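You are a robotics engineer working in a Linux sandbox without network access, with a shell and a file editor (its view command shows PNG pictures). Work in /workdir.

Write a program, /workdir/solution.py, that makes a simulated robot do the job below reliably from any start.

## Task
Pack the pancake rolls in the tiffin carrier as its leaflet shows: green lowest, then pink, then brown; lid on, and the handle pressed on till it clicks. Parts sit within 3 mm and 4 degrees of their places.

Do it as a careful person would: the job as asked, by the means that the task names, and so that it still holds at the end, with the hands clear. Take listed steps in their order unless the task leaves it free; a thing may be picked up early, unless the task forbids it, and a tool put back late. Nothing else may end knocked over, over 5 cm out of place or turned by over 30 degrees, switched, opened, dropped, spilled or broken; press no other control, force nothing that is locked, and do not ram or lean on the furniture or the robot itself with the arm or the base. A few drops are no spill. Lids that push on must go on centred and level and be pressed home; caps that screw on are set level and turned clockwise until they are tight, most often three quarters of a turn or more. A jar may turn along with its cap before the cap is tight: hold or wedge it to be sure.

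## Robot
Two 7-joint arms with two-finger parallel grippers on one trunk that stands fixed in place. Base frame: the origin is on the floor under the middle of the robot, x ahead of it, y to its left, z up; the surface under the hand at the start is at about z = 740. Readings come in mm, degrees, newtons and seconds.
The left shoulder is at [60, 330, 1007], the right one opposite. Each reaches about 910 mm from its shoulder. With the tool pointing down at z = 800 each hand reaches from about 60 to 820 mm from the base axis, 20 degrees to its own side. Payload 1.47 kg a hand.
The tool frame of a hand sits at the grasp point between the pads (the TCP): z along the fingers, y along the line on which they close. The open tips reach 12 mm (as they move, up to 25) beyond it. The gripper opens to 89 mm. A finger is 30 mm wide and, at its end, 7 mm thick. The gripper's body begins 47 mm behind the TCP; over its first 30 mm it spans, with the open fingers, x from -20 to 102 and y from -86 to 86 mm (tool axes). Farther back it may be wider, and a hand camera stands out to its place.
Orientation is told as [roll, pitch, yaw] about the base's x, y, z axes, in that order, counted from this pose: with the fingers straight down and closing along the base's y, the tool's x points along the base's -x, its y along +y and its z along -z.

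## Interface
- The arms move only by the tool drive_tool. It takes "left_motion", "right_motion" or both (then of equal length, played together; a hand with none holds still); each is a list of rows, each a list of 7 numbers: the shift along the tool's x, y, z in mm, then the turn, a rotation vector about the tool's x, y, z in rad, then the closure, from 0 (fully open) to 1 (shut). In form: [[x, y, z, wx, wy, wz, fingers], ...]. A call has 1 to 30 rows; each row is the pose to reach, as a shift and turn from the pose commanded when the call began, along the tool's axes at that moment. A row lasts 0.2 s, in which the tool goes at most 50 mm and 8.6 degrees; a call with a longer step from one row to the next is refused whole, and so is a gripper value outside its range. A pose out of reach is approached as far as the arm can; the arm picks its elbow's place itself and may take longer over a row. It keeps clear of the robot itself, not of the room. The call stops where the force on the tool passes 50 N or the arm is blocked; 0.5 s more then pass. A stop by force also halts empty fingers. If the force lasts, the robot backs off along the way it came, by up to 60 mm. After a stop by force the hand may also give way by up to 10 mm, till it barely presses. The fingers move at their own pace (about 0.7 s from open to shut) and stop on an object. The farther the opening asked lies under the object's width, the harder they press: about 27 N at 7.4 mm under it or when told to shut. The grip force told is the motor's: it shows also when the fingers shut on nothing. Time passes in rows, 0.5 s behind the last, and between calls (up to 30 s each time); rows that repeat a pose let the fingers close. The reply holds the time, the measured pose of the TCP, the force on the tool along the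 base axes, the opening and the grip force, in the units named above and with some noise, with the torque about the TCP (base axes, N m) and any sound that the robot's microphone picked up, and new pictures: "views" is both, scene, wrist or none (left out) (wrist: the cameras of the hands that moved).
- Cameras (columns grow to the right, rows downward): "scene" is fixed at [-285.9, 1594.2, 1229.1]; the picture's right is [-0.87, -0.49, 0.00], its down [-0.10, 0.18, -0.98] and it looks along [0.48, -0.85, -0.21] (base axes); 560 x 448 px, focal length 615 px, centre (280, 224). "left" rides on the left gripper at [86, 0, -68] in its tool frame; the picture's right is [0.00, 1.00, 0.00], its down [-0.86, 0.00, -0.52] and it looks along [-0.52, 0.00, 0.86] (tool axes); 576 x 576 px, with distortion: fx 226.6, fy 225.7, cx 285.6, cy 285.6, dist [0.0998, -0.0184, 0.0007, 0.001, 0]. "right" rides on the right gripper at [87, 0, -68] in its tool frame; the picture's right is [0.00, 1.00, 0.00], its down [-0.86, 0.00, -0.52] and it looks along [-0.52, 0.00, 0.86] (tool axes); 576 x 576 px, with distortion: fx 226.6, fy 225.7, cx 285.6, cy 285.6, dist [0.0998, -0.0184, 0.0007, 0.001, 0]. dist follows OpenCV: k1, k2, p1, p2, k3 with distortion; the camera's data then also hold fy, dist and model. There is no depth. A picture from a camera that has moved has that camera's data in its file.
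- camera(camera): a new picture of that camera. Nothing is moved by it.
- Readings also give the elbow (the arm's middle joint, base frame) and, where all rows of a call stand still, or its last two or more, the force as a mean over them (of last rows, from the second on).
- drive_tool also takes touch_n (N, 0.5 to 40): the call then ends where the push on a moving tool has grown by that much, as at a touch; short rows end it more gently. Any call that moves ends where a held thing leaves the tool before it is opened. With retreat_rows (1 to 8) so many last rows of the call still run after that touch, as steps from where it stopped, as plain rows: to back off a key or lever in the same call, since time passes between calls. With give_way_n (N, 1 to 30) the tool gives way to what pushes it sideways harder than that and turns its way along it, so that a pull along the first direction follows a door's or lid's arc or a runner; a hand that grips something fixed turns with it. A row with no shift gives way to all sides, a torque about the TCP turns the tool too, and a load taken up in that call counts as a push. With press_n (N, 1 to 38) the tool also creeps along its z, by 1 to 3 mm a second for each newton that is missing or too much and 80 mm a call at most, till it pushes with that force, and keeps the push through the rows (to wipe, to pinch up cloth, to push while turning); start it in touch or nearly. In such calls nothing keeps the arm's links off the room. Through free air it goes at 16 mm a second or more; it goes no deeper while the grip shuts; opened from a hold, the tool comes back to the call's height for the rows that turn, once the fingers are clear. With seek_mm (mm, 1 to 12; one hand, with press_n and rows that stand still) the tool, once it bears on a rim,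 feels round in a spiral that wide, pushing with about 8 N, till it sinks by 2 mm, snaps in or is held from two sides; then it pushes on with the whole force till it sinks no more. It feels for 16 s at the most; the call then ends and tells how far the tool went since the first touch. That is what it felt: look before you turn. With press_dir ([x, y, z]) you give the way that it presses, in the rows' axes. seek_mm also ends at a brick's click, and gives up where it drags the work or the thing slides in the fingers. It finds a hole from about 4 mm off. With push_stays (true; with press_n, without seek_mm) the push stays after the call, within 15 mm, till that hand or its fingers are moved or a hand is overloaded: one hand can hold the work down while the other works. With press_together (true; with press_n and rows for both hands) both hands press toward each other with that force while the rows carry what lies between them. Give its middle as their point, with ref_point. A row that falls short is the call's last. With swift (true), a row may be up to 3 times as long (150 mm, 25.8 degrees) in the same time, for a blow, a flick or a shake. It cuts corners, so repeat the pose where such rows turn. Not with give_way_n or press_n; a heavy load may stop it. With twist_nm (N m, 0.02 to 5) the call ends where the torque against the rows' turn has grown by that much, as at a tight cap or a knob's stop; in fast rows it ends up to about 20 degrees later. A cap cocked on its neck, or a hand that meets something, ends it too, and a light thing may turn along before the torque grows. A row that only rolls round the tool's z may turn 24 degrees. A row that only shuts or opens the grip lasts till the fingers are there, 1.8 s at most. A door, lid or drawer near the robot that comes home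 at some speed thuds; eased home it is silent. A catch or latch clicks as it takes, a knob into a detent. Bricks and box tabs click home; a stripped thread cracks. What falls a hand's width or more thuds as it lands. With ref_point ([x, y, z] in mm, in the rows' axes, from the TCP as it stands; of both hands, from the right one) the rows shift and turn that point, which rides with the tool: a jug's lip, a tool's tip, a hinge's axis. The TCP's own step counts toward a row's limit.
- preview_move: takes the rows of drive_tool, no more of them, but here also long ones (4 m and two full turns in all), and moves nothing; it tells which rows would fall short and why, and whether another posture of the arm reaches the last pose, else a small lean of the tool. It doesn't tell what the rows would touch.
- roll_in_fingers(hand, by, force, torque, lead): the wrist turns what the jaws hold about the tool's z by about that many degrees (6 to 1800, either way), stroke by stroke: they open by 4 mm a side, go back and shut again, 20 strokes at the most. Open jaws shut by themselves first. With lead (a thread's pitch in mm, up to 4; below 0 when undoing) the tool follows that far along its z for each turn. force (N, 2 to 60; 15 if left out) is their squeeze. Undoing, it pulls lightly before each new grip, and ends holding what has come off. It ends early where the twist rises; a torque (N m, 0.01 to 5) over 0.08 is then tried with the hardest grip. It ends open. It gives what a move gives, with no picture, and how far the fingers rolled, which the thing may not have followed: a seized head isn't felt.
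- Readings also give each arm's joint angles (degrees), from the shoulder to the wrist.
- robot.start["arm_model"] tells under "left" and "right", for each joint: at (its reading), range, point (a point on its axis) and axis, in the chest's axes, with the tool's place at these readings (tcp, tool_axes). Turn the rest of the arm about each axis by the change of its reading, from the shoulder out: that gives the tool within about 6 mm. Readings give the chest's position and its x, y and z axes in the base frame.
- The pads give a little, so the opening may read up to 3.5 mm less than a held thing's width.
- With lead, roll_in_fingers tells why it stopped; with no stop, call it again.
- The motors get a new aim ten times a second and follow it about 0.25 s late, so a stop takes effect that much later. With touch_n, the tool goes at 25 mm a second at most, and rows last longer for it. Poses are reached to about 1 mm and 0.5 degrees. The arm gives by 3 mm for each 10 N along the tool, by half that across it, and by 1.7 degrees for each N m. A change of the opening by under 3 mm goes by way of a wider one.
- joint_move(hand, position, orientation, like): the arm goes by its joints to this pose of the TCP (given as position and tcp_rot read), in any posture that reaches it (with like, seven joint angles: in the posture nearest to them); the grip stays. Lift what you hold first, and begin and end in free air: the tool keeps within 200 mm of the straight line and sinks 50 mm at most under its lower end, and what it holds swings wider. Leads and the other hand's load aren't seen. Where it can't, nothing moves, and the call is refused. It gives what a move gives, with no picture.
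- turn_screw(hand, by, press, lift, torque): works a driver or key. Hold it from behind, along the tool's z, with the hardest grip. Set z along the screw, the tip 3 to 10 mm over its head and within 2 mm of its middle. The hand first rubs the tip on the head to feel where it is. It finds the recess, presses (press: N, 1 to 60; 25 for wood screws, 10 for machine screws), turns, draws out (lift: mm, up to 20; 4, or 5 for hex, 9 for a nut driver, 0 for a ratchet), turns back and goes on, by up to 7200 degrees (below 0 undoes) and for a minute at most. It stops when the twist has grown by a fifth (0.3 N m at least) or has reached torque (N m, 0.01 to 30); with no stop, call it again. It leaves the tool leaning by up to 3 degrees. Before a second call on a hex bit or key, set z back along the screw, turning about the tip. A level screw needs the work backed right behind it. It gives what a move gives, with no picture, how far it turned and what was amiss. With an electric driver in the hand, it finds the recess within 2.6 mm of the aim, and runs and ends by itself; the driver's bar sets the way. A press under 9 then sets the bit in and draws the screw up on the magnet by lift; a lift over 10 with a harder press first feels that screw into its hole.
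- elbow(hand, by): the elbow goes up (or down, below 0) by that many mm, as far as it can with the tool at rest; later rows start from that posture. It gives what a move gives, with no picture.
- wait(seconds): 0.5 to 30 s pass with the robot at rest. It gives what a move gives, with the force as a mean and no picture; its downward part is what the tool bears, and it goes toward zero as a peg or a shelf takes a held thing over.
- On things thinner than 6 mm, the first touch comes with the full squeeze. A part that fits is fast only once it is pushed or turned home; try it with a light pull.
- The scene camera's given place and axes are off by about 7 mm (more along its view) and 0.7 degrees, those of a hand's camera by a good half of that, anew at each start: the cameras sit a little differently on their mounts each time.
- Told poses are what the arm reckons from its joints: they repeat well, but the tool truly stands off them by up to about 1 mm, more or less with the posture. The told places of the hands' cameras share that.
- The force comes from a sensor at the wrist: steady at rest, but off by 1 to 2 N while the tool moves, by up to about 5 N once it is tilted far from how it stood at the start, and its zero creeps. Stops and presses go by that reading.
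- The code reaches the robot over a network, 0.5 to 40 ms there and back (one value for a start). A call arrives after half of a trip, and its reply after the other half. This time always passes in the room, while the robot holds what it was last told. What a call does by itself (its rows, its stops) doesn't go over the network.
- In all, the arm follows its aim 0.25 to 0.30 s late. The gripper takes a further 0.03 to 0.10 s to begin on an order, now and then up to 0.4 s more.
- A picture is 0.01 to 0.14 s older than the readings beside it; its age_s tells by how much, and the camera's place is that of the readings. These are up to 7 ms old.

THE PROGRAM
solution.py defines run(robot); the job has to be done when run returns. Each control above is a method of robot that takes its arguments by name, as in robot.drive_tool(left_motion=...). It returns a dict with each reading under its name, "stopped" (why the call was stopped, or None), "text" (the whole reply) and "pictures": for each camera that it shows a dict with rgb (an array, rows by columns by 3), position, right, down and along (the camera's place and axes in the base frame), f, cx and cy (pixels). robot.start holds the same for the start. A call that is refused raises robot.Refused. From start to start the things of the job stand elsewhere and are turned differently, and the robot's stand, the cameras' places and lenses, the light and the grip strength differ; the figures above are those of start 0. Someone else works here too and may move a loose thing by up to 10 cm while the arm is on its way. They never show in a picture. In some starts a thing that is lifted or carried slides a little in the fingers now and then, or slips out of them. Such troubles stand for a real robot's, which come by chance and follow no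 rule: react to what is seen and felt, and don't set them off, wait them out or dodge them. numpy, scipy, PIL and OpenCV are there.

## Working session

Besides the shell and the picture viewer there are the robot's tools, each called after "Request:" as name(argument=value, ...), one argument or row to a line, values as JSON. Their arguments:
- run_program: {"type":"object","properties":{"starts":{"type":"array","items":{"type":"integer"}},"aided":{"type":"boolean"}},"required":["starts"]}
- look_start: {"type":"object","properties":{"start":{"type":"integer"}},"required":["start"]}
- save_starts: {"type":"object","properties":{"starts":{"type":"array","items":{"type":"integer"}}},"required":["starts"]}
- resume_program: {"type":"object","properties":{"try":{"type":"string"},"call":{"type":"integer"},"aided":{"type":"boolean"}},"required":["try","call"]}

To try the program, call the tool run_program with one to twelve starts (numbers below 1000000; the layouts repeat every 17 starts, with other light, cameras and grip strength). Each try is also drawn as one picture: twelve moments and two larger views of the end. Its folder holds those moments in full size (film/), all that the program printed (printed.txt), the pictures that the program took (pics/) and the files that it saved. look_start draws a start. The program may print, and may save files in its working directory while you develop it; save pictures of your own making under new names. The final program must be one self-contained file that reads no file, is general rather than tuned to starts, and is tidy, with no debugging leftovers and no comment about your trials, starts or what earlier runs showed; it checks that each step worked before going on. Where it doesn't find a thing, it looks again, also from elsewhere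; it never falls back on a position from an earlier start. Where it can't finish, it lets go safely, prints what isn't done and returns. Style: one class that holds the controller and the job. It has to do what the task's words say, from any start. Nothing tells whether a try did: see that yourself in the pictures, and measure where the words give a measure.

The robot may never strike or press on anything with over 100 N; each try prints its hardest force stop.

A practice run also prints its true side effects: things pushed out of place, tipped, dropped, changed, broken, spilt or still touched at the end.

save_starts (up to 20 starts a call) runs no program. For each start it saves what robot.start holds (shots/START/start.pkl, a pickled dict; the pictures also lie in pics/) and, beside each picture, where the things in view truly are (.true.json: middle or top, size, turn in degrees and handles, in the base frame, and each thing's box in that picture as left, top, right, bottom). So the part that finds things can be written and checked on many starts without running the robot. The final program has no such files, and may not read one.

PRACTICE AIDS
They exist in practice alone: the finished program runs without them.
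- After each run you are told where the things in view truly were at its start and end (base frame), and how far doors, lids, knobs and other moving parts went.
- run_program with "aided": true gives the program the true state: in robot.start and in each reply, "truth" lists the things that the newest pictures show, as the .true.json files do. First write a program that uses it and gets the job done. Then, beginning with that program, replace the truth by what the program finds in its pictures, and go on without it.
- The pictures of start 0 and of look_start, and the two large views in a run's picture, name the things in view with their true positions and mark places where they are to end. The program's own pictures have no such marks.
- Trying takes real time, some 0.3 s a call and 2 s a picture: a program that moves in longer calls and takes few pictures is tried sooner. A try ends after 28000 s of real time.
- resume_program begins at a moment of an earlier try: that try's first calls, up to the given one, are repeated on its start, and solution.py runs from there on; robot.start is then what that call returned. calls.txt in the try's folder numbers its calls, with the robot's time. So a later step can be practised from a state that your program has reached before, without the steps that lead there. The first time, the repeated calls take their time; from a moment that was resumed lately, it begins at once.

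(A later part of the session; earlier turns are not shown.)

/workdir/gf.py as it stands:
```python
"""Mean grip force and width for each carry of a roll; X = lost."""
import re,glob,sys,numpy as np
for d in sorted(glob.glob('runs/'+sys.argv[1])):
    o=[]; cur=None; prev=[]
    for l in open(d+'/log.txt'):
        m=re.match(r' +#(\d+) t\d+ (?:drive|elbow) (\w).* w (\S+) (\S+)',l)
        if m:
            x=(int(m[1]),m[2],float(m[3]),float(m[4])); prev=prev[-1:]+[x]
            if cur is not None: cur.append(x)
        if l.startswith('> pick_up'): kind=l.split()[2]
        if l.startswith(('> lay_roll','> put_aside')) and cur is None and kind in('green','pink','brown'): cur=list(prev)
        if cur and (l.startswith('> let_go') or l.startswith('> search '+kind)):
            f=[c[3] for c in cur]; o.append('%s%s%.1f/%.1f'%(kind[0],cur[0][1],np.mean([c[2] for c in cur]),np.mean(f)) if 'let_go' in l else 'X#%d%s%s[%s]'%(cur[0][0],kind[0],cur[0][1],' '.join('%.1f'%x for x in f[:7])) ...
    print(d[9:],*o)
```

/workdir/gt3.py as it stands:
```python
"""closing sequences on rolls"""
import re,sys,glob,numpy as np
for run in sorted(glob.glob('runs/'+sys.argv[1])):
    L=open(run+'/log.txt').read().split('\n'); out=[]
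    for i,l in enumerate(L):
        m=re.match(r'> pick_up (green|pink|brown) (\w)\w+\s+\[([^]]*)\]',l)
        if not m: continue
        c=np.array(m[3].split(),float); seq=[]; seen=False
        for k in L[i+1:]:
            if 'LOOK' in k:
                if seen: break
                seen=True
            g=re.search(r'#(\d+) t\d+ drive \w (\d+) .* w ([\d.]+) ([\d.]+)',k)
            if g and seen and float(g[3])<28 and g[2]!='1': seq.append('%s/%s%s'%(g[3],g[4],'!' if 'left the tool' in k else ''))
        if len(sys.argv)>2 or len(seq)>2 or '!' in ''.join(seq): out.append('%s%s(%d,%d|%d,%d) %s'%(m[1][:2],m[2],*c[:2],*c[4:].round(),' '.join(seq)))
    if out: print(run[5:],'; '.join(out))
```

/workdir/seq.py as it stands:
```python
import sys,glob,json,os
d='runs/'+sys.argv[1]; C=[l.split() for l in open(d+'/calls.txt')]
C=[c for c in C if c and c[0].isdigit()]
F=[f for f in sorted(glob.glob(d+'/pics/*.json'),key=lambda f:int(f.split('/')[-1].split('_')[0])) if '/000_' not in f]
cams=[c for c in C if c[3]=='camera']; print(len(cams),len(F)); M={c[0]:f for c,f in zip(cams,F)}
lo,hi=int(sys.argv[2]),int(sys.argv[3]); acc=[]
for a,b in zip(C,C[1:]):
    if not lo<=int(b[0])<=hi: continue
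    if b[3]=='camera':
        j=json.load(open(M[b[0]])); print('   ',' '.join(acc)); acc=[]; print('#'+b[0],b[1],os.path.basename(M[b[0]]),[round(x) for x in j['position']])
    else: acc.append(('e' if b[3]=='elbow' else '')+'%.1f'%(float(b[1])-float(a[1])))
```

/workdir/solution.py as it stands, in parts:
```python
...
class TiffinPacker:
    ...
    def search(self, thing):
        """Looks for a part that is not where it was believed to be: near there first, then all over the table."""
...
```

View /tmp/a.png

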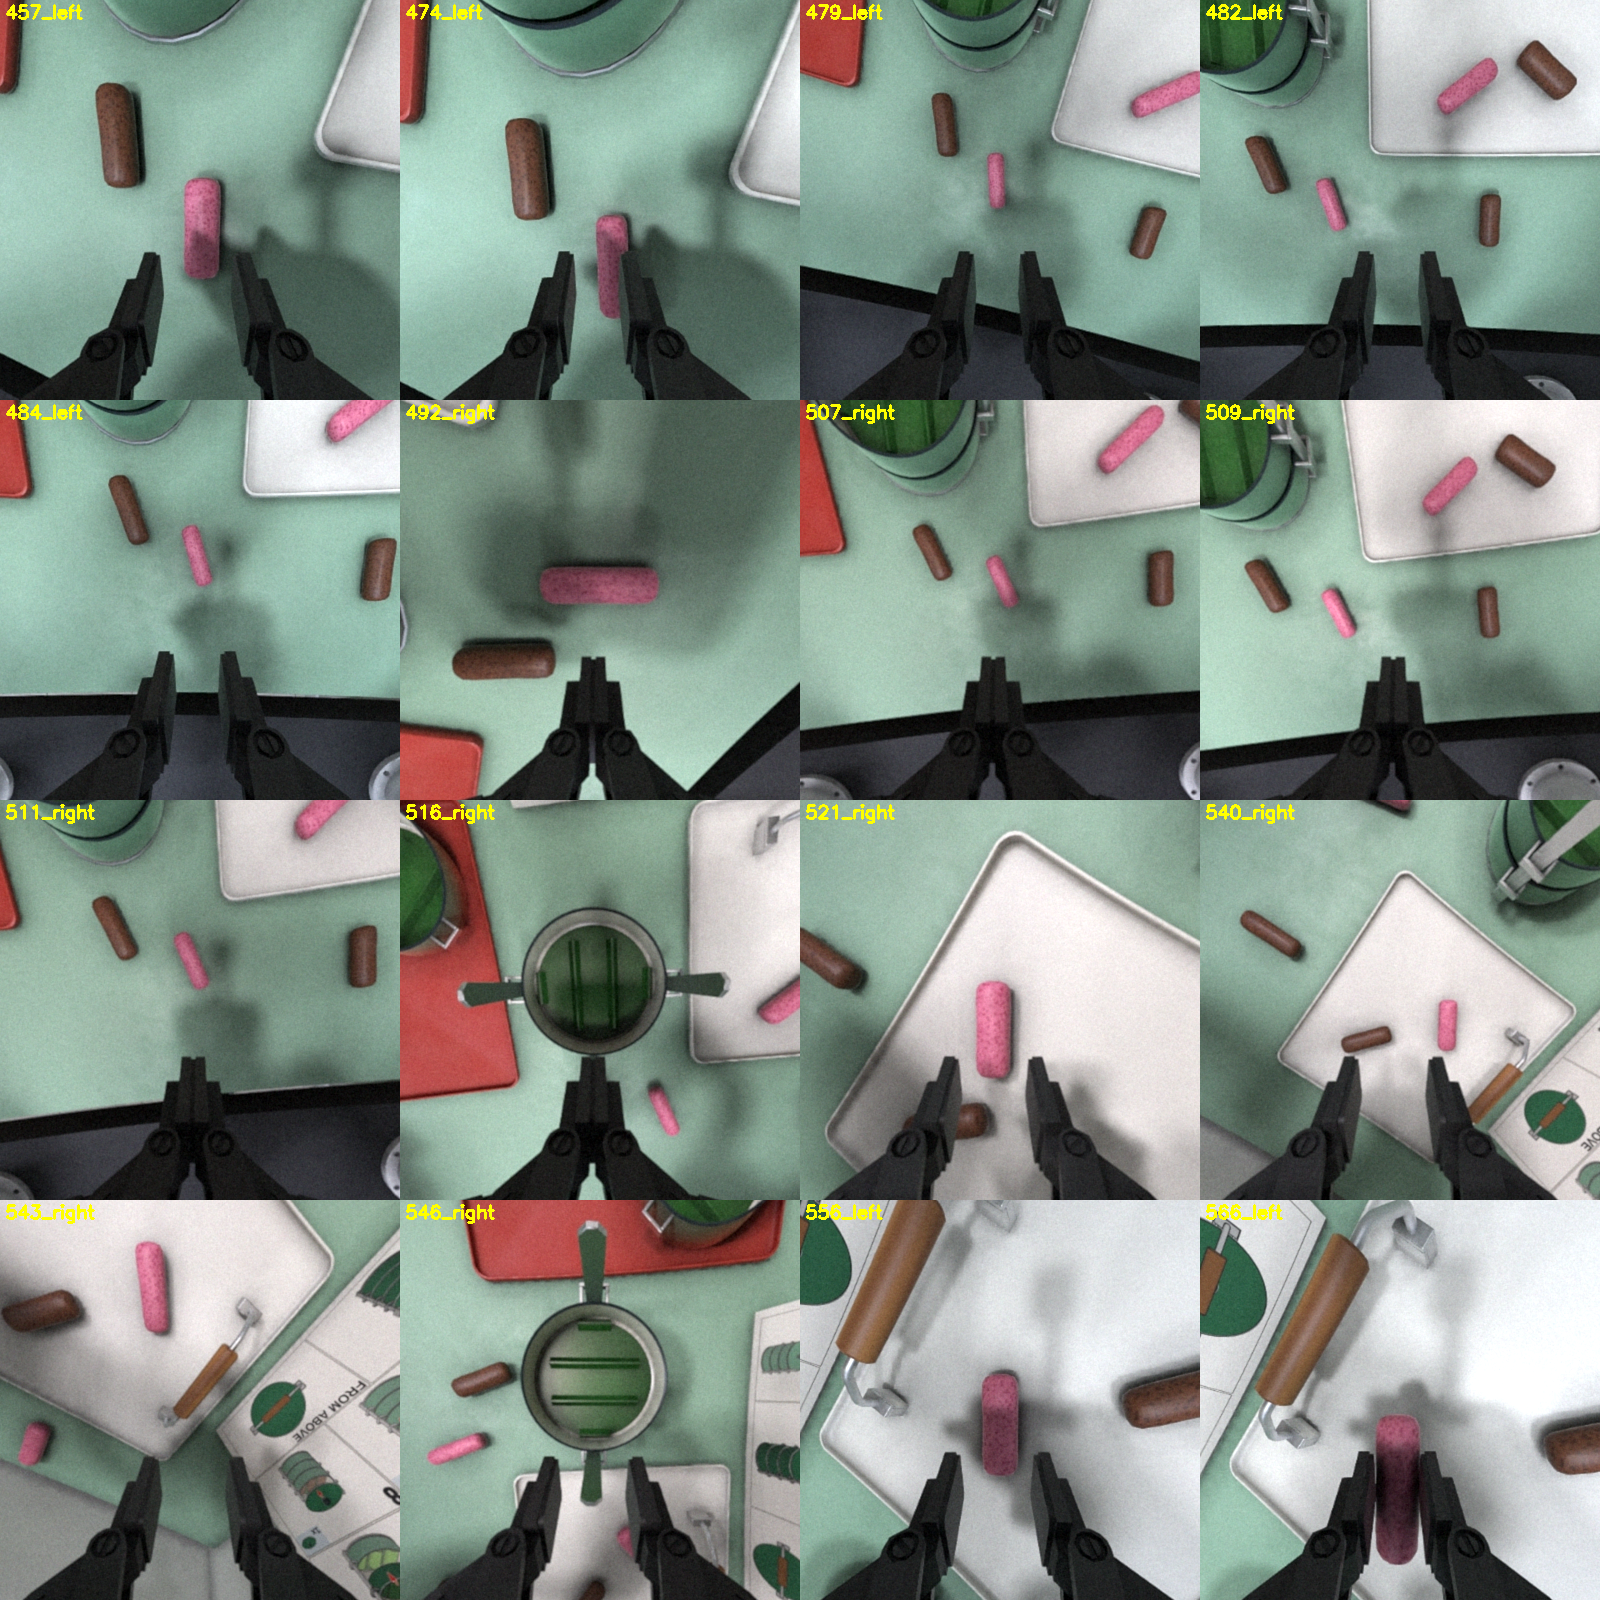

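```bash
cd /workdir; ls runs | tail -62 | head -40 | tr '\n' ' '; for r in runs/048_* runs/049_* runs/051_*; do grep -h '^RES' $r/log.txt | sed "s|^RES|${r#runs/}|"; done | sort -k2,2 -s | cut -c1-215 | awk '{c[$2]++; if (c[$2]<=7) print}' | sed 's/_start/:/; s/([0-9]\.[0-9])//g'; cat x7.py x5.py | grep -v '^$' | cut -c1-200
```

```text
046_start3 046_start50 046_start60 046_start9 047_start50 047_start55 047_start60 047_start67 047_start68 047_start69 047_start70 047_start73 047_start75 047_start78 047_start79 047_start84 048_start67 048_start68 049_start60 049_start67 049_start68 049_start73 050_start67 050_start68 050_start69 050_start78 051_start50 051_start55 051_start60 051_start67 051_start68 051_start69 051_start70 051_start73 051_start75 051_start78 051_start79 051_start84 052_start101 052_start85 048:67 A 24.7/1.7 24.7/1.9 23.9/0.5! 23.9/0.0 23.9/0.1 23.9/0.1 23.9/0.0 23.9/0.1 23.9/0.0 23.9/0.1 23.9/0.0 23.9/0.0 23.9/0.2 23.9/0.0
048:68 A 25.2/1.0 24.8/1.5 24.8/1.2! 24.4/1.7! 25.2/1.3 24.8/1.5 24.8/0.4! 24.4/0.1! 24.4/0.0 24.4/0.0 24.4/0.1 24.4/0.1 24.4/0.0 24.4/0.0
048:67 B 24.7/1.8 24.4/1.6 24.7/1.5 23.9/1.8 24.7/2.0 24.7/1.8! 24.4/0.0! 24.7/0.8 24.7/0.1 23.9/0.6 24.4/1.4 24.7/0.7 24.7/0.0 24.4/0.9
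048:68 B 24.8/1.2 24.8/0.9 25.2/1.1 24.8/1.5 24.8/0.1! 24.8/0.4 24.4/0.8 24.4/0.7 24.8/0.7 24.8/0.5 24.8/0.2 24.4/0.4 24.4/1.0 24.8/0.6
048:67 C 24.4/1.9 24.4/2.3 24.7/0.8! 24.4/0.1! 24.4/0.9 24.4/0.4 25.2/0.0 24.7/0.5 25.2/0.5 25.2/0.1 24.7/1.0 24.4/1.0 25.2/0.5 24.7/0.9
048:68 C 24.8/0.3! 24.8/0.2 24.8/0.7 24.4/0.6 24.4/0.8 25.2/0.1 24.8/0.3 24.8/0.9 25.2/0.2 25.2/0.5 24.8/0.7 25.2/0.0 24.8/0.3 24.8/0.2
048:67 D 24.7/1.6 24.4/0.4! 24.7/1.2 25.2/0.8 24.7/0.5 24.7/0.7 25.2/0.7 24.7/0.9 24.4/1.1 24.7/0.9 25.2/0.8 24.7/0.4 24.4/0.9 24.4/0.9
048:68 D 24.8/1.5 25.2/1.2 24.8/1.5 24.8/1.7 24.8/0.0! 24.8/0.2 24.8/0.9 24.4/1.5 24.8/0.4 24.8/0.5 24.8/0.5 24.8/0.1 24.8/0.1 24.8/1.4
048:67 E 24.7/1.8 23.9/2.4 24.7/1.6 25.2/1.8! 24.7/1.8 24.7/1.3! 25.2/1.1 24.4/0.8 24.7/0.8 25.2/1.0 24.4/1.3 24.7/1.0 25.2/0.9 24.4/1.4
048:68 E 24.8/1.6! 24.8/1.3 24.8/2.2! 24.8/1.1! 25.2/1.4 24.4/1.1 24.8/0.7 25.2/0.2 24.8/1.3 25.2/1.5 24.4/1.5 24.8/0.8 25.2/0.4 24.4/0.8
049:60 F (36, 26.0, 8, 0) 26.0/1.1 26.5/1.1 26.5/1.6 26.0/0.8 26.5/0.4 26.8/1.0 26.0/0.5 26.5/0.9
049:67 F (36, 26.0, 8, 0) 26.8/1.0 26.5/0.6 26.5/0.4 26.0/1.0 26.5/0.9 26.8/1.0 26.0/1.6 26.5/1.4
049:68 F (36, 26.0, 8, 0) 26.0/0.6 26.5/1.0 26.9/1.3 26.0/0.7 26.5/1.0 26.9/0.5 26.0/0.7 26.5/0.4
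049:73 F (36, 26.0, 8, 0) 26.0/0.7 26.4/1.1 26.4/0.8 26.0/1.3 26.4/0.7 26.8/1.2 26.0/1.2 26.4/0.4
049:60 G (29.2, 25.6, 8, 0) 25.5/0.9 26.0/1.6 24.4/1.5 25.5/1.1 26.0/0.7 24.4/2.3 25.5/1.0 26.0/0.5
049:67 G (29.2, 25.6, 8, 0) 25.5/0.8 26.0/0.0! 26.0/0.1 26.0/0.1 26.0/0.1 26.0/0.2 26.0/0.1 26.0/0.1
049:68 G (29.2, 25.6, 8, 0) 25.6/0.6 26.0/0.8 24.4/2.0 25.6/1.0 26.0/1.1 24.4/1.9 25.6/1.2 26.0/1.2
049:73 G (29.2, 25.6, 8, 0) 25.6/1.2 26.0/0.6 24.3/2.0 25.6/0.8 26.0/0.9 26.0/0.9! 24.3/1.5 25.6/1.2
049:60 H (28.4, 25.0, 8, 0) 25.5/0.8 24.4/2.2 25.2/0.1! 25.2/0.1 25.2/0.0 25.2/0.1 25.2/0.1 25.2/0.1
049:67 H (28.4, 25.0, 8, 0) 25.5/0.9 25.5/0.0! 25.5/0.0 25.5/0.1 25.5/0.0 25.5/0.0 25.5/0.1 25.5/0.0
049:68 H (28.4, 25.0, 8, 0) 25.6/1.3 24.8/0.0! 25.2/0.3 25.2/0.0 25.2/0.1 25.2/0.0 25.2/0.1 25.2/0.2
049:73 H (28.4, 25.0, 8, 0) 25.3/1.1 25.6/0.6 24.3/1.8 24.9/0.0! 25.3/0.2 25.3/0.1 25.3/0.1 25.3/0.1
049:60 I (28, 24.4, 8, 0.3) 24.7/1.1 25.2/1.5! 24.7/1.5 24.7/1.2! 24.4/0.0! 24.7/0.1 24.7/0.1 24.7/0.1
049:67 I (28, 24.4, 8, 0.3) 25.2/1.2 24.7/1.5 24.4/0.0! 24.7/0.9 24.7/0.1 24.7/0.1 24.7/0.1 24.7/0.0
049:68 I (28, 24.4, 8, 0.3) 24.8/1.7 25.2/1.7 24.8/1.5 24.8/0.5! 24.4/0.8! 24.4/0.6 24.4/0.1 24.8/1.0
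049:73 I (28, 24.4, 8, 0.3) 24.9/1.7 24.3/1.6 24.9/1.2 24.3/1.3 24.9/1.0 24.3/0.3! 24.9/0.8 25.3/0.5
049:60 J (28, 24.4, 1, 0) 24.7/0.4!25.2/0.8 24.4/0.924.4/1.3 24.7/0.624.7/0.8 24.4/1.224.4/0.9 24.7/0.224.7/1.3 25.2/0.825.2/0.9 24.4/0.924.4/1.4 24.7/1.324.4/1.3
049:67 J (28, 24.4, 1, 0) 24.7/1.924.7/1.6 24.4/0.9!24.4/0.4 24.7/0.924.7/0.5 24.4/1.024.4/0.9 24.7/1.224.7/0.7 25.2/0.925.2/1.0 24.4/1.324.4/1.1 24.7/0.924.7/1.2
049:68 J (28, 24.4, 1, 0) 25.2/1.025.2/1.4 24.8/1.624.8/1.5 24.8/0.8!24.8/1.5 25.2/0.4!24.8/1.0 24.4/0.624.4/1.5 24.8/1.024.8/1.0 24.8/0.124.8/0.2 24.8/0.124.8/0.0
049:73 J (28, 24.4, 1, 0) 28.3/0.524.9/0.9 25.3/0.725.3/0.8 24.3/0.724.3/0.8 24.9/0.924.9/0.9 24.9/1.025.3/0.3 24.3/1.024.3/0.6 24.9/0.724.9/0.7 24.9/0.324.9/0.4
049:60 K (28, 24.4, 1, 1.0) 24.4/2.124.4/2.2 24.7/1.924.7/1.7 24.7/1.624.7/2.0 25.2/1.825.2/0.8 24.7/1.024.7/1.9 24.4/6.824.4/0.1 24.4/0.024.4/0.0 24.4/0.024.4/0.1
049:67 K (28, 24.4, 1, 1.0) 24.4/0.224.4/0.0 24.4/0.124.4/0.0 24.4/0.024.4/0.0 24.4/0.124.4/0.0 24.4/0.024.4/0.0 24.4/0.124.4/0.0 24.4/0.124.4/0.0 24.4/0.124.4/0.0
049:68 K (28, 24.4, 1, 1.0) 24.8/1.1!24.8/1.2 25.2/0.925.2/0.8 24.4/0.824.4/1.2 24.8/1.324.8/0.2 25.2/1.025.2/1.2 25.2/1.525.2/1.4 24.4/0.624.4/0.6 24.8/0.224.8/0.9
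049:73 K (28, 24.4, 1, 1.0) 24.9/1.924.9/1.3 25.3/1.524.9/1.0 24.3/7.324.9/1.1 24.9/0.0!24.9/0.0 24.9/0.224.9/0.2 24.9/0.124.9/0.0 24.9/0.124.9/0.1 24.9/0.524.9/0.0
049:60 M (28, 23.4, 8, 0) 24.4/1.9 23.9/2.2 23.7/0.7! 24.4/1.1 23.7/1.5 23.9/1.0 23.1/0.4 23.7/1.1
049:68 M (28, 23.4, 8, 0) 23.9/1.9 23.9/2.4 23.9/1.9 23.5/0.9! 23.5/0.9 23.5/0.9! 23.5/0.6 23.5/1.0
049:73 M (28, 23.4, 8, 0) 23.9/2.2 23.9/1.2! 23.6/1.4 23.9/1.4 23.6/1.9 23.9/0.9 23.6/1.8 23.9/1.6
049:60 N (36, 25.6, 8, 0) 26.0/1.4 24.4/1.5 25.5/1.1 26.0/0.7 25.5/0.9 26.0/0.8 23.9/2.0 26.0/0.1!
049:67 N (36, 25.6, 8, 0) 26.0/0.7 25.5/0.0! 25.5/0.0 25.5/0.1 25.5/0.0 25.5/0.0 25.5/0.1 25.5/0.1
049:68 N (36, 25.6, 8, 0) 25.6/1.0 26.0/1.2 24.4/1.5 25.6/0.8 26.0/1.0 24.4/1.8 25.6/0.9 26.0/1.1
049:73 N (36, 25.6, 8, 0) 24.3/1.9 26.0/1.3 26.0/1.3! 26.0/0.2! 26.0/0.1 26.0/0.1 26.0/0.0 26.0/0.1
049:60 O (26.5, 24.4, 8, 0) 24.7/1.4 24.4/1.8 24.4/1.4 24.4/2.0 24.4/1.3 24.4/2.0 24.4/1.6 24.4/1.7
049:67 O (26.5, 24.4, 8, 0) 24.7/1.4 24.4/1.8 24.4/1.6 24.4/2.2 24.4/1.7 24.4/1.4 24.4/1.8 24.4/1.9
049:68 O (26.5, 24.4, 8, 0) 24.8/0.0! 24.8/0.0 24.8/0.1 24.4/0.0 24.8/0.1 24.8/0.0 24.4/0.8 24.8/0.0
049:73 O (26.5, 24.4, 8, 0) 23.9/2.2 24.3/2.3 24.3/2.1 24.3/1.4 24.3/2.0 24.3/1.9 24.3/1.6 24.3/1.7
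051:50 O1 [15. 25.] 24.8/1.8 24.8/2.1 24.8/1.5 24.3/2.3 24.3/1.6 24.3/2.2
051:55 O1 [ 0. 10.] 24.3/1.6 24.3/1.8 24.3/2.4 24.0/2.0 25.0/1.9 24.0/2.2
051:60 O1 [-0. 25.] 24.7/1.0 24.7/1.3 24.7/1.6 24.7/2.1 24.7/2.2 24.7/1.7
051:67 O1 [18. 25.] 24.4/2.3 25.2/2.1 24.4/2.0 24.7/2.3 24.7/2.5 24.7/2.2
051:68 O1 [  0. -10.] 24.8/1.9 24.8/1.9 24.8/2.0 24.8/1.6 24.8/1.8 24.8/2.0
051:69 O1 [15. 25.] 24.8/1.8 24.5/2.1 24.5/2.4 24.5/2.1 24.5/1.7 24.5/2.5
051:70 O1 [-0. 25.] 24.8/1.8 23.9/2.6 23.9/2.2 23.9/2.4 23.9/2.1 23.9/2.6
051:50 O2 [-15.  25.] 24.8/1.8 24.8/2.2 24.8/1.6 24.3/1.3 24.3/1.3 24.3/2.2
051:55 O2 [-18.  25.] !25.0/2.6 25.6/3.1! 25.0/2.3 25.6/2.4! 25.0/1.8 25.3/1.6!
051:60 O2 [15. 25.] 24.4/2.1 24.4/1.8 24.4/2.0 24.4/2.0 24.4/2.2 25.2/1.3
051:67 O2 [ 0. 25.] 24.4/1.9 24.4/2.0 24.4/1.5 24.4/2.0 24.4/1.4 24.4/1.8
051:68 O2 [-15.  24.] 24.4/1.6 24.4/2.0 24.4/2.3 24.4/2.5 24.4/1.7 24.4/2.8
051:69 O2 [-15.  25.] 24.8/0.3! 24.5/0.2 23.1/1.7 24.5/0.4 24.5/0.2 24.8/0.5
051:70 O2 [ 18. -10.] 24.4/0.1 23.9/0.1 24.4/0.0 24.4/0.0 24.4/0.0 24.4/0.1
051:50 W1 [15. 25.] c27.5/0.0 24.3/0.0>24.8/0.0! 24.8/1.5 F0.4 d0.7; L24.8/1.3 T[-0.7 -1.  23.9] t2 24.3/0.1>24.8/0.2! 25.1/1.4 F2.9 d1.1; L25.1/2.2 25.1/1.6 T[ 3.6 -0.3 25.3] t37
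051:50 W1 [15. 25.] c27.3/0.3 24.3/0.1>24.3/0.2! 25.1/1.7 F0.6 d0.6; L25.1/2.2 T[-1.   0.1 22.4] t36 24.0/0.0>24.3/0.1! 24.3/1.1 F1.2 d1.0; L24.0/0.1 24.0/0.1 T[-23.9  -8.4  67.3] t80
051:55 W1 [15. 19.] c27.2/0.0 24.0/0.0>24.3/0.0! 25.0/1.3 F2.7 d1.1; L25.0/1.5 T[-4.2 -0.5 21.9] t2 25.0/0.1>25.3/0.1! 25.3/0.9 F0.4 d1.0; L25.0/0.0 25.0/0.1 T[-68.2 -23.6  48.6] t0
051:55 W1 [-15.  -0.] c27.2/0.5 24.3/0.0>24.3/0.5! 25.3/1.4 F3.2 d1.3; L25.0/1.8 T[-0.1  1.4 24.9] t2 25.0/0.1>25.0/0.5! 25.0/1.1 F2.0 d1.4; L25.0/1.5 25.0/1.3 T[-0.1  0.4 21.5] t2
051:60 W1 [-15.  25.] c27.3/0.9 23.9/0.2>24.4/1.0! 24.7/1.2 F1.3 d1.5; L24.7/1.5 T[-2.6  0.2 24.3] t3 24.7/0.0>24.7/0.8! 24.7/1.2 F1.4 d1.0; L24.7/1.1 24.7/0.8 T[ 0.9  0.2 24.8] t4
051:60 W1 [-15.  25.] c26.8/0.0 24.7/0.1>24.7/0.1 24.7/0.1 F0.4 d0.5; L24.7/0.0 T[-24.7  91.6  43.3] t0 24.7/0.2>24.7/0.1 24.7/0.0 F0.4 d0.1; L24.7/0.1 24.7/0.1 T[-23.3  91.5  42.4] t0
051:67 W1 [-15.  25.] c27.3/1.2 23.9/0.0>24.4/0.1! 25.2/2.5 F7.9 d6.3; L23.9/0.1 T[-19.1   6.5  63. ] t0 24.4/0.1>24.4/0.3! 25.2/3.5 F7.4 d6.0; L24.4/0.0 23.9/0.0 T[-16.5  13.2  68.7] t0
051:50 W2 [-18.  25.] 24.0/0.1>24.3/0.5! 25.7/2.8 F7.7 d4.8; L25.1/1.7 T[-5.5  0.9 29.2] t17 24.0/0.1>24.0/0.3! 25.1/2.9 F8.2 d4.8; L24.0/0.1 24.0/0.0 T[-19.6  14.6  68.6] t0
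051:55 W2 [15. 25.] 24.0/0.1>24.0/0.5! 25.3/2.3 F3.7 d1.8; L25.3/1.9 T[-4.1  1.2 25.4] t36 24.0/0.0>24.3/1.0! 24.3/0.5 F1.1 d1.2; L24.0/0.1 24.0/0.2 T[-23.4  -7.6  69. ] t80
051:60 W2 [15. 25.] 24.4/0.0>24.7/0.7! 24.7/1.2 F0.4 d0.9; L24.7/1.2 T[-3.3 -1.  24.8] t3 24.7/0.0>25.2/1.0! 24.7/1.5 F0.6 d0.5; L24.7/1.4 24.7/1.3 T[ 2.6 -0.7 26.2] t4
051:67 W2 [-15.  25.] 24.4/0.0>24.7/0.4! 25.2/2.4 F2.9 d1.7; L25.2/2.2 T[-1.7 -0.4 22.9] t38 23.9/0.0>24.4/1.1! 24.4/0.8 F0.8 d1.7; L23.9/0.0 23.9/0.0 T[-19.6   8.4  68.2] t80
051:68 W2 [-18.  25.] 24.4/0.0>24.4/0.1! 25.2/2.1 F7.0 d4.6; L25.6/1.7 T[-4.9 -0.1 28.9] t16 24.4/0.0>24.4/0.5! 25.2/2.3 F6.6 d5.1; L24.4/0.0 24.4/0.1 T[-17.   16.3  69.8] t0
051:69 W2 [18. 25.] 24.5/0.1>24.5/0.3! 25.5/3.4 F3.8 d3.7; L25.2/1.6 T[-1.9 -0.6 22.3] t36 24.1/0.1>24.1/0.5! 24.5/0.1 F0.4 d1.0; L24.1/0.0 24.1/0.0 T[-28.7  -9.3  66.1] t80
051:70 W2 [-15.  25.] 24.8/0.0>24.8/0.7! 24.4/4.4 F1.1 d0.8; L24.4/3.4 T[ 0.3  0.7 22.1] t37 23.9/0.1>24.4/1.2! 24.4/0.7 F0.4 d1.3; L23.9/0.0 23.9/0.1 T[-20.5   7.9  67.3] t80
def _rows(p,openings):
    p.state=p.robot.drive_tool(**{p.hand+'_motion':[[0,0,0,0,0,0,1-o/89] for i,o in enumerate(openings)]}); p.opening[p.hand]=openings[-1]
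    return p.state['stopped']
def _pack(p):
    p.survey()
    rolls=sorted([t for t in p.things if t.kind in LAYERS and t.pose is not None],key=lambda t:t.pose[1,3])
    k=int(abs(p.robot.start['left_position'][0]*10))
    names=['W1','O1','W2','O2','W1']
    rd=lambda: '%.1f/%.1f'%(p.reading('grip_width'),p.reading('grip_force'))
    def tr(th):
        p.robot.camera(camera=p.hand)
        c=[t for t in p.robot.truth if _N.get(t['name'])==th.kind]
        if not c: return 'none'
        t=min(c,key=lambda t:norm(t['centre']-p.tool[:3,3]))
        return 'T%s t%d'%(apply(inv(p.tool),t['centre']),t['tilt'])
    for i,roll in enumerate(rolls):
        if not names: break
        name=names[0]
        def close_on(th):
            names.pop(0); out=[]; tool=p.tool
            if name[0]=='O':
                for j in range(6):
                    s0=_rows(p,[26.5]*(3 if name=='O2' else 7))
                    st=_rows(p,[24.4]*8); out.append(('!' if s0 else '')+rd()+('!' if st else ''))
            else:
                for j in range(2):
                    s=''
                    if name=='W1' and j==0: s+='c!' if _rows(p,[27.2]*5) else 'c'; s+=rd()+' '
                    _rows(p,[31]*2)
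                    p.move(backed_off(tool,20),step=10)
                    _rows(p,[24.4]*4); f0=np.array(p.reading('ft_force')); s+=rd()+'>'
                    st=p.move(tool,step=2.5,touch_n=5); s+=rd()+('!' if st else '')
                    p.drive([tool]*3); s+=' '+rd()+' F%.1f d%.1f;'%(norm(p.reading('ft_force')-f0),gap(p.tool,tool)[0])
                    out.append(s)
                    p.move(shifted(tool,50*UP),step=12); out.append('L'+rd())
                    if j==1:
                        p.move(shifted(tool,150*UP),shifted(tool,[-60,0,150]),shifted(tool,150*UP),shifted(tool,50*UP),step=20); out.append(rd())
                    out.append(tr(th))
                    p.move(shifted(tool,UP),step=8,touch_n=3)
            _rows(p,[36]*2)
            _log('RES',name,p.coordinates(tool)[4:].round(),' '.join(out)); p.move(backed_off(p.tool,60)); raise RuntimeError('done')
        p.close_on=close_on
        lean=(15,15,0,15,18)[(i+k)%5]
        opts=[t for t in p.takes(roll) if abs(abs(np.degrees(np.arcsin(t[2][2,1])))-lean)<1.5 and t[0]<7]
        if not opts: continue
        c,h,g=min(opts,key=lambda t:t[0]+3*(t[1]!='right')+abs(abs(t[2][0,2])-0.42)*4)
        try: p.pick_up(roll,h,g,None)
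        except RuntimeError: pass
Dev.pack=_pack
def _pack(p):
    p.survey()
    roll=min([t for t in p.things if t.kind in LAYERS],key=lambda t:p.takes(t)[0][0])
    for _ in range(4):
        try:
            p.move_aside(roll); p.put_aside(); break
        except RuntimeError: pass
    for w in (0,42,0,0,20,0,0,0):
        p.force_way=w
        try:
            st=p.begin_stroke(roll,ROLLING)
            if st: p.roll_over(roll,*st)
            else: p.move_aside(roll); p.put_aside()
        except RuntimeError: pass
    p.park()
Dev.pack=_pack
```

```bash
cd /workdir && python gt3.py '052_*' all | tr ';' '\n' | grep -E '!|23\.|22\.'; echo; python gt3.py '047_*' | cut -c1-400;  python gt3.py '045_*' | cut -c1-400; python gt3.py '046_*' | cut -c1-400
```

```text
052_start101 grl(664,-153|7,31) 26.9/0.0 24.5/1.0! 24.5/0.9 24.5/0.8! 24.5/1.0 24.5/0.9
 grl(582,94|-7,19) 26.9/0.0 25.2/1.6! 24.7/0.3 23.3/2.8 23.3/2.7
 pil(560,-159|7,37) 26.9/0.1 25.2/1.1! 25.2/1.1 25.2/0.8
 brl(466,-154|7,31) 26.9/0.1 24.5/1.3! 24.5/0.8 24.5/0.8
 brr(708,-314|7,31) 26.9/0.8 25.2/1.2! 24.7/0.9 24.7/0.9
052_start85 grl(738,48|-15,25) 27.2/0.6 24.5/1.1! 24.5/0.9 24.5/0.7
 grl(475,94|-10,19) 25.9/0.1 24.5/0.1 23.6/1.4 23.6/1.5
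 pir(646,-223|15,25) 26.5/0.2 24.8/1.3! 24.8/1.0 24.8/1.0
 pir(424,-349|0,0) 26.8/0.1 25.2/0.7! 24.8/0.2 23.6/0.1! 23.9/0.1 23.2/1.0! 23.2/0.1 23.2/0.6
 brr(583,-309|-15,19) 27.2/0.1 23.9/2.4 24.5/2.2
 grl(448,99|0,10) 26.9/0.1 24.5/0.5! 24.5/1.2 24.5/1.2
 brr(671,-250|15,19) 26.5/0.2 24.8/2.3! 24.8/1.4 24.8/1.9
052_start91 grr(517,-202|-15,25) 26.8/0.0 24.4/0.0 23.6/0.1 22.3/0.0
 grr(555,-150|-15,25) 26.8/0.2 24.8/2.0 24.4/1.6!
 pir(368,-104|15,25) 26.3/0.3 24.8/1.2! 24.8/0.6 24.8/1.3
 pir(672,-196|0,19) 26.6/0.7 24.8/2.4 24.1/0.0!
 pir(674,-224|0,19) 26.6/0.0 24.5/0.1! 24.8/1.2 24.8/0.8
052_start93 grr(520,-242|-18,19) 26.4/0.4! 26.4/0.7 24.8/2.0 24.8/1.6
052_start95 grr(672,-196|-15,25) 26.5/0.6 23.7/3.0 23.7/3.1
 brr(582,-350|15,25) 26.5/0.6 26.8/2.1! 24.7/1.0 24.7/1.2

047_start50 brr(577,-438|18,31) 25.1/2.3! 24.8/1.6 25.1/1.7; brr(709,-314|7,31) 24.3/0.2! 24.3/1.2 24.3/1.2
047_start55 grl(493,87|0,10) 25.3/0.8! 25.3/1.1 25.3/1.2; pir(677,-225|15,25) 25.0/1.7! 25.0/1.5 25.0/1.4
047_start60 grr(387,-157|-15,25) 25.2/1.0! 25.2/0.9 25.2/1.3; grr(511,-295|15,25) 24.7/1.5 24.7/1.3!; grr(641,-205|0,19) 26.5/0.0! 24.7/0.0 23.9/1.2 24.4/1.0; pir(514,-168|-15,25) 24.7/1.2 24.7/0.9!; pir(357,-252|15,25) 24.7/2.5! 24.7/1.3 24.7/1.3; pir(582,-464|0,19) 27.6/0.0! 23.9/0.2 23.7/0.9 22.9/1.0 22.9/0.9; brr(422,-62|15,19) 25.2/1.2 24.7/1.3!
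047_start67 grl(496,91|-15,25) 24.4/0.1! 24.7/0.1 23.9/0.3 23.1/1.1 23.1/1.3; pir(694,-248|-7,37) 24.4/0.0! 24.4/0.0 23.7/0.1 22.9/1.1 22.9/0.9
047_start68 grr(330,-113|15,25) 24.4/0.1! 24.4/0.0 23.5/0.3 22.9/0.7 22.9/0.1; pir(516,-211|-15,25) 25.2/1.3! 24.4/0.7 23.5/1.1 23.5/1.0; brr(582,-308|-15,19) 24.4/0.7! 24.4/0.5 23.5/0.8 23.5/1.5
047_start69 grl(769,117|15,12) 26.9/0.1! 24.8/0.6 24.1/0.1 23.4/0.7 22.8/0.1!; grl(777,114|-15,0) 24.5/0.3 23.4/1.0 23.1/1.7 22.8/1.4 22.8/1.6; grl(495,127|15,19) 24.8/1.8 24.1/0.0!; grl(488,123|15,19) 24.8/2.1 24.5/1.7 24.5/1.7 23.4/3.3 23.4/3.0; grl(374,209|0,1) 24.5/0.3 23.4/0.9 23.1/1.3 22.8/1.8 22.8/1.2
047_start73 grr(633,-361|-15,25) 24.9/1.7! 24.9/1.6 24.9/1.5; pir(673,-203|-15,25) 24.9/2.1! 24.9/1.9 24.9/1.5; pir(569,-245|0,19) 24.3/0.0! 24.3/0.1 23.9/1.2 23.9/0.6; brr(673,-255|0,19) 24.9/0.0! 25.3/0.5 23.9/1.8! 23.6/1.1 23.6/0.7
047_start75 grr(627,-130|-15,19) 25.2/1.5! 25.2/1.2 25.2/1.6; pir(671,-195|0,19) 24.8/0.1 23.6/0.1 22.9/0.0 22.9/0.0; pir(584,-175|0,19) 24.8/1.1! 24.8/0.7 24.8/1.0; brr(728,-278|15,25) 24.8/1.4! 24.8/1.0 24.8/1.6
047_start78 grr(671,-195|-15,25) 24.4/2.3 25.6/3.7!; grr(564,-110|-15,19) 24.4/0.0 23.7/0.0 22.4/0.2 22.4/0.1; pir(463,-209|15,31) 24.8/1.6 24.8/1.8!; brr(581,-350|15,25) 24.8/0.9! 24.8/0.6 24.1/1.3 24.1/1.1!
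047_start79 grr(642,-176|15,25) 25.0/1.5! 25.0/1.9 24.3/1.3; grr(709,-316|0,10) 25.3/0.4! 25.0/0.9 24.3/1.0! 24.0/0.6 24.0/1.0; pir(555,-318|-15,25) 25.0/2.1 25.0/1.1!; pir(395,29|15,25) 25.3/0.7! 25.3/1.2 23.7/1.4 23.7/2.3; brr(386,-233|-15,19) 25.0/1.3 25.0/1.7 24.0/2.6 24.0/2.4; brl(370,140|0,0) 25.0/0.0! 25.0/0.3 24.3/0.6! 24.0/0.3 23.7/1.7! 23.0/1.2 23.0/0.7
045_start50 grl(496,90|-15,25) 24.8/2.1! 24.8/1.3 24.8/1.7; grl(516,-31|0,19) 24.3/1.9 24.0/0.4!; grr(516,-29|10,12) 24.8/0.1 24.3/0.8 24.0/0.6; grl(387,36|-7,10) 24.0/0.3 22.4/2.2 22.4/2.0
045_start51 grr(331,-115|15,19) 24.8/1.4! 24.8/1.8 24.8/1.6; grl(576,-119|0,10) 24.4/0.0! 24.4/0.1 23.7/0.3 23.2/1.5 23.2/1.0; pir(517,-213|-15,25) 24.8/1.8! 24.8/1.5 24.8/1.6; brr(684,-426|0,10) 24.8/1.7! 24.8/1.6 24.8/1.6
045_start54 grl(446,101|0,10) 24.8/1.6 24.1/0.0!
045_start57 grr(517,-201|-15,25) 25.2/1.7! 24.8/1.4 25.2/1.5; grr(648,-181|0,10) 24.8/2.1! 24.8/1.9 24.8/1.3; pir(659,-468|15,25) 24.8/1.5! 24.8/1.5 24.8/1.3; pir(623,-100|0,10) 24.8/1.6! 24.8/1.7 24.8/1.9; brr(515,-193|-15,19) 24.8/1.5! 24.8/1.6 24.8/1.7; brr(421,-135|15,19) 24.8/1.6! 24.8/1.5 24.8/1.7
045_start59 brr(540,-412|0,10) 25.1/1.3! 25.1/1.2 25.1/1.5
045_start60 grr(387,-157|-15,25) 24.7/2.0! 24.7/1.1 24.4/1.2; pir(357,-252|15,25) 24.7/1.4 24.7/1.1!; pir(515,-145|0,10) 23.7/1.7 24.4/1.3!; pir(514,-171|7,11) 24.4/1.2 24.7/2.9!; pir(512,-237|0,19) 24.4/1.0 23.7/0.5 22.9/1.2 22.9/1.3; brr(696,-317|-15,25) 24.7/0.8! 24.7/1.2 24.7/0.9; brr(422,-62|15,19) 24.7/0.8! 24.7/1.2 24.4/1.3 23.9/0.9!
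045_start63 grr(354,-350|15,25) 24.8/1.4! 24.8/1.8 24.8/1.6; grr(402,-108|0,10) 25.2/0.7! 25.2/0.6 24.0/1.8 23.6/1.3; pir(481,-444|15,25) 24.8/1.4! 24.8/1.5 24.8/0.9; pir(534,-220|0,10) 24.8/1.6! 24.8/1.5 24.8/1.4
045_start65 grr(621,-197|-15,25) 24.8/2.0! 24.8/1.0 24.8/1.6; grr(373,-299|15,25) 25.2/1.1 24.8/1.2!; brr(642,-131|-15,19) 24.5/0.9! 24.5/0.2 23.4/0.7 23.4/1.2
045_start66 brl(777,32|15,24) 24.8/1.2! 24.8/0.5 24.0/0.5 24.0/0.7; grr(562,-313|15,25) 24.8/1.3! 24.8/1.2 24.8/2.0; grr(440,-113|0,10) 26.4/0.0! 24.4/0.7 24.0/0.5 23.6/1.0; pir(667,-392|15,25) 24.8/1.4! 24.8/1.7 25.2/1.8; pir(450,-443|0,10) 24.4/0.6! 24.4/1.6 24.4/1.7
045_start67 grl(496,91|-15,25) 24.7/1.3! 24.7/1.9 24.7/1.5; grl(559,4|-7,10) 24.4/0.5! 24.4/1.1 23.7/1.0 23.9/1.1; pir(577,-287|18,25) 25.2/1.7! 24.7/2.1 24.7/2.0; pir(695,-239|15,25) 24.7/1.6! 24.7/1.8 24.7/1.6; brr(577,-437|18,31) 25.2/2.6! 24.7/1.3 24.7/1.5; brr(709,-314|7,31) 26.8/0.0! 24.7/0.6 23.9/0.6 23.9/1.3
046_start50 grl(559,5|0,12) 24.8/2.3! 24.8/1.8 24.8/1.3
046_start9 grr(642,-206|0,12) 25.0/0.0! 25.0/1.1 24.6/1.2! 24.6/0.8 24.6/0.9
```

```bash
cd /workdir; tail -32 runs/048_start67/solution.py | cut -c1-220; python seq.py 053_start114 330 386; python gf.py '050_*' | cut -c1-420; python - <<'E'
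import re,glob,collections
for b in ('047','048','049','051','052'):
    c=collections.Counter()
    for f in glob.glob(f'runs/{b}_*/log.txt'):
        L=[l for l in open(f) if re.search(r'#\d+ t\d+ drive',l)]
        for a,l in zip(L,L[1:]):
            m=re.search(r'drive \w (\d+) .* w ([\d.]+) ([\d.]+) .*stopped in row (\d+).*left the tool',l)
            if m and int(m[1])<=9: c[(int(m[1]),round(float(re.search(r' w ([\d.]+)',a)[1])),int(m[4]),'D' if float(m[3])<1.1 else '-')]+=1
    print(b,sorted(c.items()))
E
grep -h 'left the tool' runs/052_start85/log.txt | cut -c1-420 | head -3
```

```text
def run(robot):
    p=Dev(_Robot(robot)); t0=time.process_time()
    try:
        p.pack()
        if 'extra' in globals(): extra(p)
    except Exception: _log(traceback.format_exc()); print(traceback.format_exc()[-600:])
    p.robot.camera(camera='scene'); _log('END',_state(p),_SUM,'calls',p.robot.n,'pics',len(_REC),'t',p.robot.t,'cpu %.0f'%(time.process_time()-t0),'elbow',p.robot.ey)
    pickle.dump(_REC,open('rec.pkl','wb'))

def _rows(p,openings):
    p.state=p.robot.drive_tool(**{p.hand+'_motion':[[0,0,0,0,0,0,1-o/89] for o in openings]}); p.opening[p.hand]=openings[-1]
    return p.state['stopped']
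def _pack(p):
    p.survey()
    S={'A':[[24.4]*10],'B':[[28]*3,[24.4]*10],'C':[list(np.linspace(36,24.4,15))+[24.4]*9],'D':[[33.7,33.7,30.6,30.6,27.5,27.5]+[24.4]*10],'E':[[30]*3,[24.4]*10]}
    rolls=sorted([t for t in p.things if t.kind in LAYERS and t.pose is not None],key=lambda t:t.pose[1,3])
    k=int(abs(p.robot.start['left_position'][0]*10))
    for i,roll in enumerate(rolls[:5]):
        name='ABCDE'[(i+k)%5]
        def close_on(th):
            out=[]
            for n in range(14):
                st=[_rows(p,o) for o in S[name]]
                out.append('%.1f/%.1f%s'%(p.reading('grip_width'),p.reading('grip_force'),'!' if any(st) else ''))
                _rows(p,[36]*2)
            _log('RES',name,' '.join(out)); p.move(backed_off(p.tool,60)); raise RuntimeError('done')
        p.close_on=close_on
        c,h,g=p.takes(roll)[0]
        try: p.pick_up(roll,h,g,None)
        except RuntimeError: pass
    p.park()
Dev.pack=_pack
122 122
    7.7 e1.1 2.0 1.8 e1.2 2.0 e1.1 1.0 e1.0 2.9 6.1
#341 676.1 386_right.json [665, -147, 921]
    3.9 2.2 1.6 2.2 0.8 0.8 0.8 1.6 2.2 0.8 0.8 0.8 1.4 2.1 0.8 0.8 0.8 1.8
#360 702.3 406_right.json [651, -128, 916]
    0.8 0.8 0.8 4.2
#365 708.9 411_right.json [579, -49, 1063]
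    e1.5 1.8 e1.0 2.6
#370 715.8 416_right.json [665, 70, 1012]
    0.8 0.8 0.8 1.7
#375 719.9 421_right.json [607, 98, 1080]
    3.0
#377 722.9 423_right.json [491, -20, 1060]
    10.6 e1.1 1.4 e1.1 2.6 e1.1 6.2
#385 747.0 432_left.json [511, -8, 924]
start67 gr26.0/0.6 gl26.5/0.6 gl24.7/1.6 gl26.2/0.4 pr26.2/0.9 X#392pr[0.3 0.5 0.4 0.7 0.4 0.0 0.1] X#454pr[1.0 0.3 0.9 1.0 0.7 0.1 0.0] pr26.5/1.0 X#552pl[1.0 0.2 0.1 0.1 0.1] pl24.3/0.6 bl26.5/1.1 br26.5/0.7 br24.4/1.7
start68 X#112gl[0.9 0.1 0.0 0.1 0.0] gr26.1/0.9 gl26.0/0.6 gr26.2/0.6 gl26.5/1.0 X#454pr[0.4 1.0 0.0 0.1 0.0 0.0 0.0] pr24.8/0.6 X#543pr[0.5 0.6 0.2 1.0 0.3 0.0 0.0] pl26.0/0.6 pr24.8/0.7 pr24.8/0.6 br26.0/0.6 X#793bl[0.9 0.0 0.6 0.1 0.5 0.9 0.6] bl26.5/1.0 bl24.8/1.9 X#914br[0.5 0.6 0.1 0.1 0.2 0.0 0.1] br26.4/0.7 bl24.9/0.7
start69 X#148gr[1.0 0.7 0.0 0.0 0.1 0.0 0.1] gr26.2/0.9 X#236gr[0.6 0.0 0.1 0.1 0.0] gl26.2/0.9 X#329gl[0.8 1.4 0.2 0.0 0.1 0.0 0.0] X#398gl[0.7 0.9 1.2 0.2 0.0 0.1 0.1] gl26.2/1.1 gr24.8/1.6 gl26.2/1.1 X#593pr[0.0 0.0 0.0 0.1 0.1] X#636pr[0.5 0.0 0.1 0.0 0.1] X#703pr[0.7 0.8 0.1 0.0 0.1 0.1 0.0] X#752pr[1.2 0.0 0.1 0.1 0.0] X#774pr[0.6 0.0 0.0 0.0 0.1] X#793pr[0.1 0.1 0.0 0.1 0.0] pr26.1/0.7 X#882pr[0.4 0.1 0.2 0.1 
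start78 gr23.7/1.1 gr25.9/0.8 X#170gl[0.5 1.1 0.0 0.1 0.0 0.1 0.0]
047 [((1, 24, 1, 'D'), 1), ((6, 23, 6, 'D'), 1), ((6, 24, 3, '-'), 2), ((6, 25, 3, '-'), 3), ((6, 25, 3, 'D'), 1), ((6, 25, 6, '-'), 1), ((6, 25, 6, 'D'), 1), ((8, 0, 1, '-'), 1)]
048 []
049 [((1, 28, 1, '-'), 1), ((1, 28, 1, 'D'), 5), ((8, 26, 5, 'D'), 1), ((8, 28, 6, '-'), 3), ((8, 28, 6, 'D'), 7), ((8, 28, 7, 'D'), 3), ((8, 28, 8, 'D'), 2), ((8, 29, 6, 'D'), 2), ((8, 36, 4, 'D'), 3), ((8, 36, 5, '-'), 1)]
051 [((3, 24, 2, '-'), 1), ((3, 36, 3, 'D'), 1), ((5, 26, 2, '-'), 1), ((8, 26, 5, 'D'), 2), ((8, 26, 8, 'D'), 1), ((8, 27, 4, '-'), 1), ((8, 27, 5, '-'), 2)]
052 [((6, 21, 6, '-'), 1), ((6, 25, 3, '-'), 1), ((6, 25, 6, 'D'), 1), ((7, 36, 5, 'D'), 1), ((8, 24, 3, 'D'), 1), ((8, 24, 4, 'D'), 1), ((8, 25, 6, 'D'), 1), ((8, 26, 4, '-'), 2), ((8, 26, 5, '-'), 2), ((8, 27, 5, '-'), 2), ((8, 27, 5, 'D'), 1), ((8, 27, 6, '-'), 2), ((8, 27, 6, 'D'), 2), ((8, 27, 7, '-'), 1), ((8, 27, 7, 'D'), 1)]
     #130 t241 drive l 8  [739.3  48.4 773.4] [-16.3  24.2  66.9] F [ 0.  -0.3 -0.2] w 24.5 1.1 J [-141  -66  138   62   75   63 -126] ['stopped in row 5 (left hand): the held thing left the tool; the commanded pose is now the measured one']
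     #435 t778 drive r 8  [ 647.4 -221.8  777.4] [ 16.5  24.1 -70. ] F [1.  0.8 1.5] w 24.8 1.3 J [-138  -47  131  102   77   61 -151] ['stopped in row 4 (right hand): the held thing left the tool; the commanded pose is now the measured one']
     #493 t877 drive r 8  [ 424.8 -349.8  774. ] [  0.3  -0.3 158.4] F [ 1.  -0.6 -0.5] w 25.2 0.7 J [-107  -14  108  149   28   29   -2] ['stopped in row 6 (right hand): the held thing left the tool; the commanded pose is now the measured one']
```

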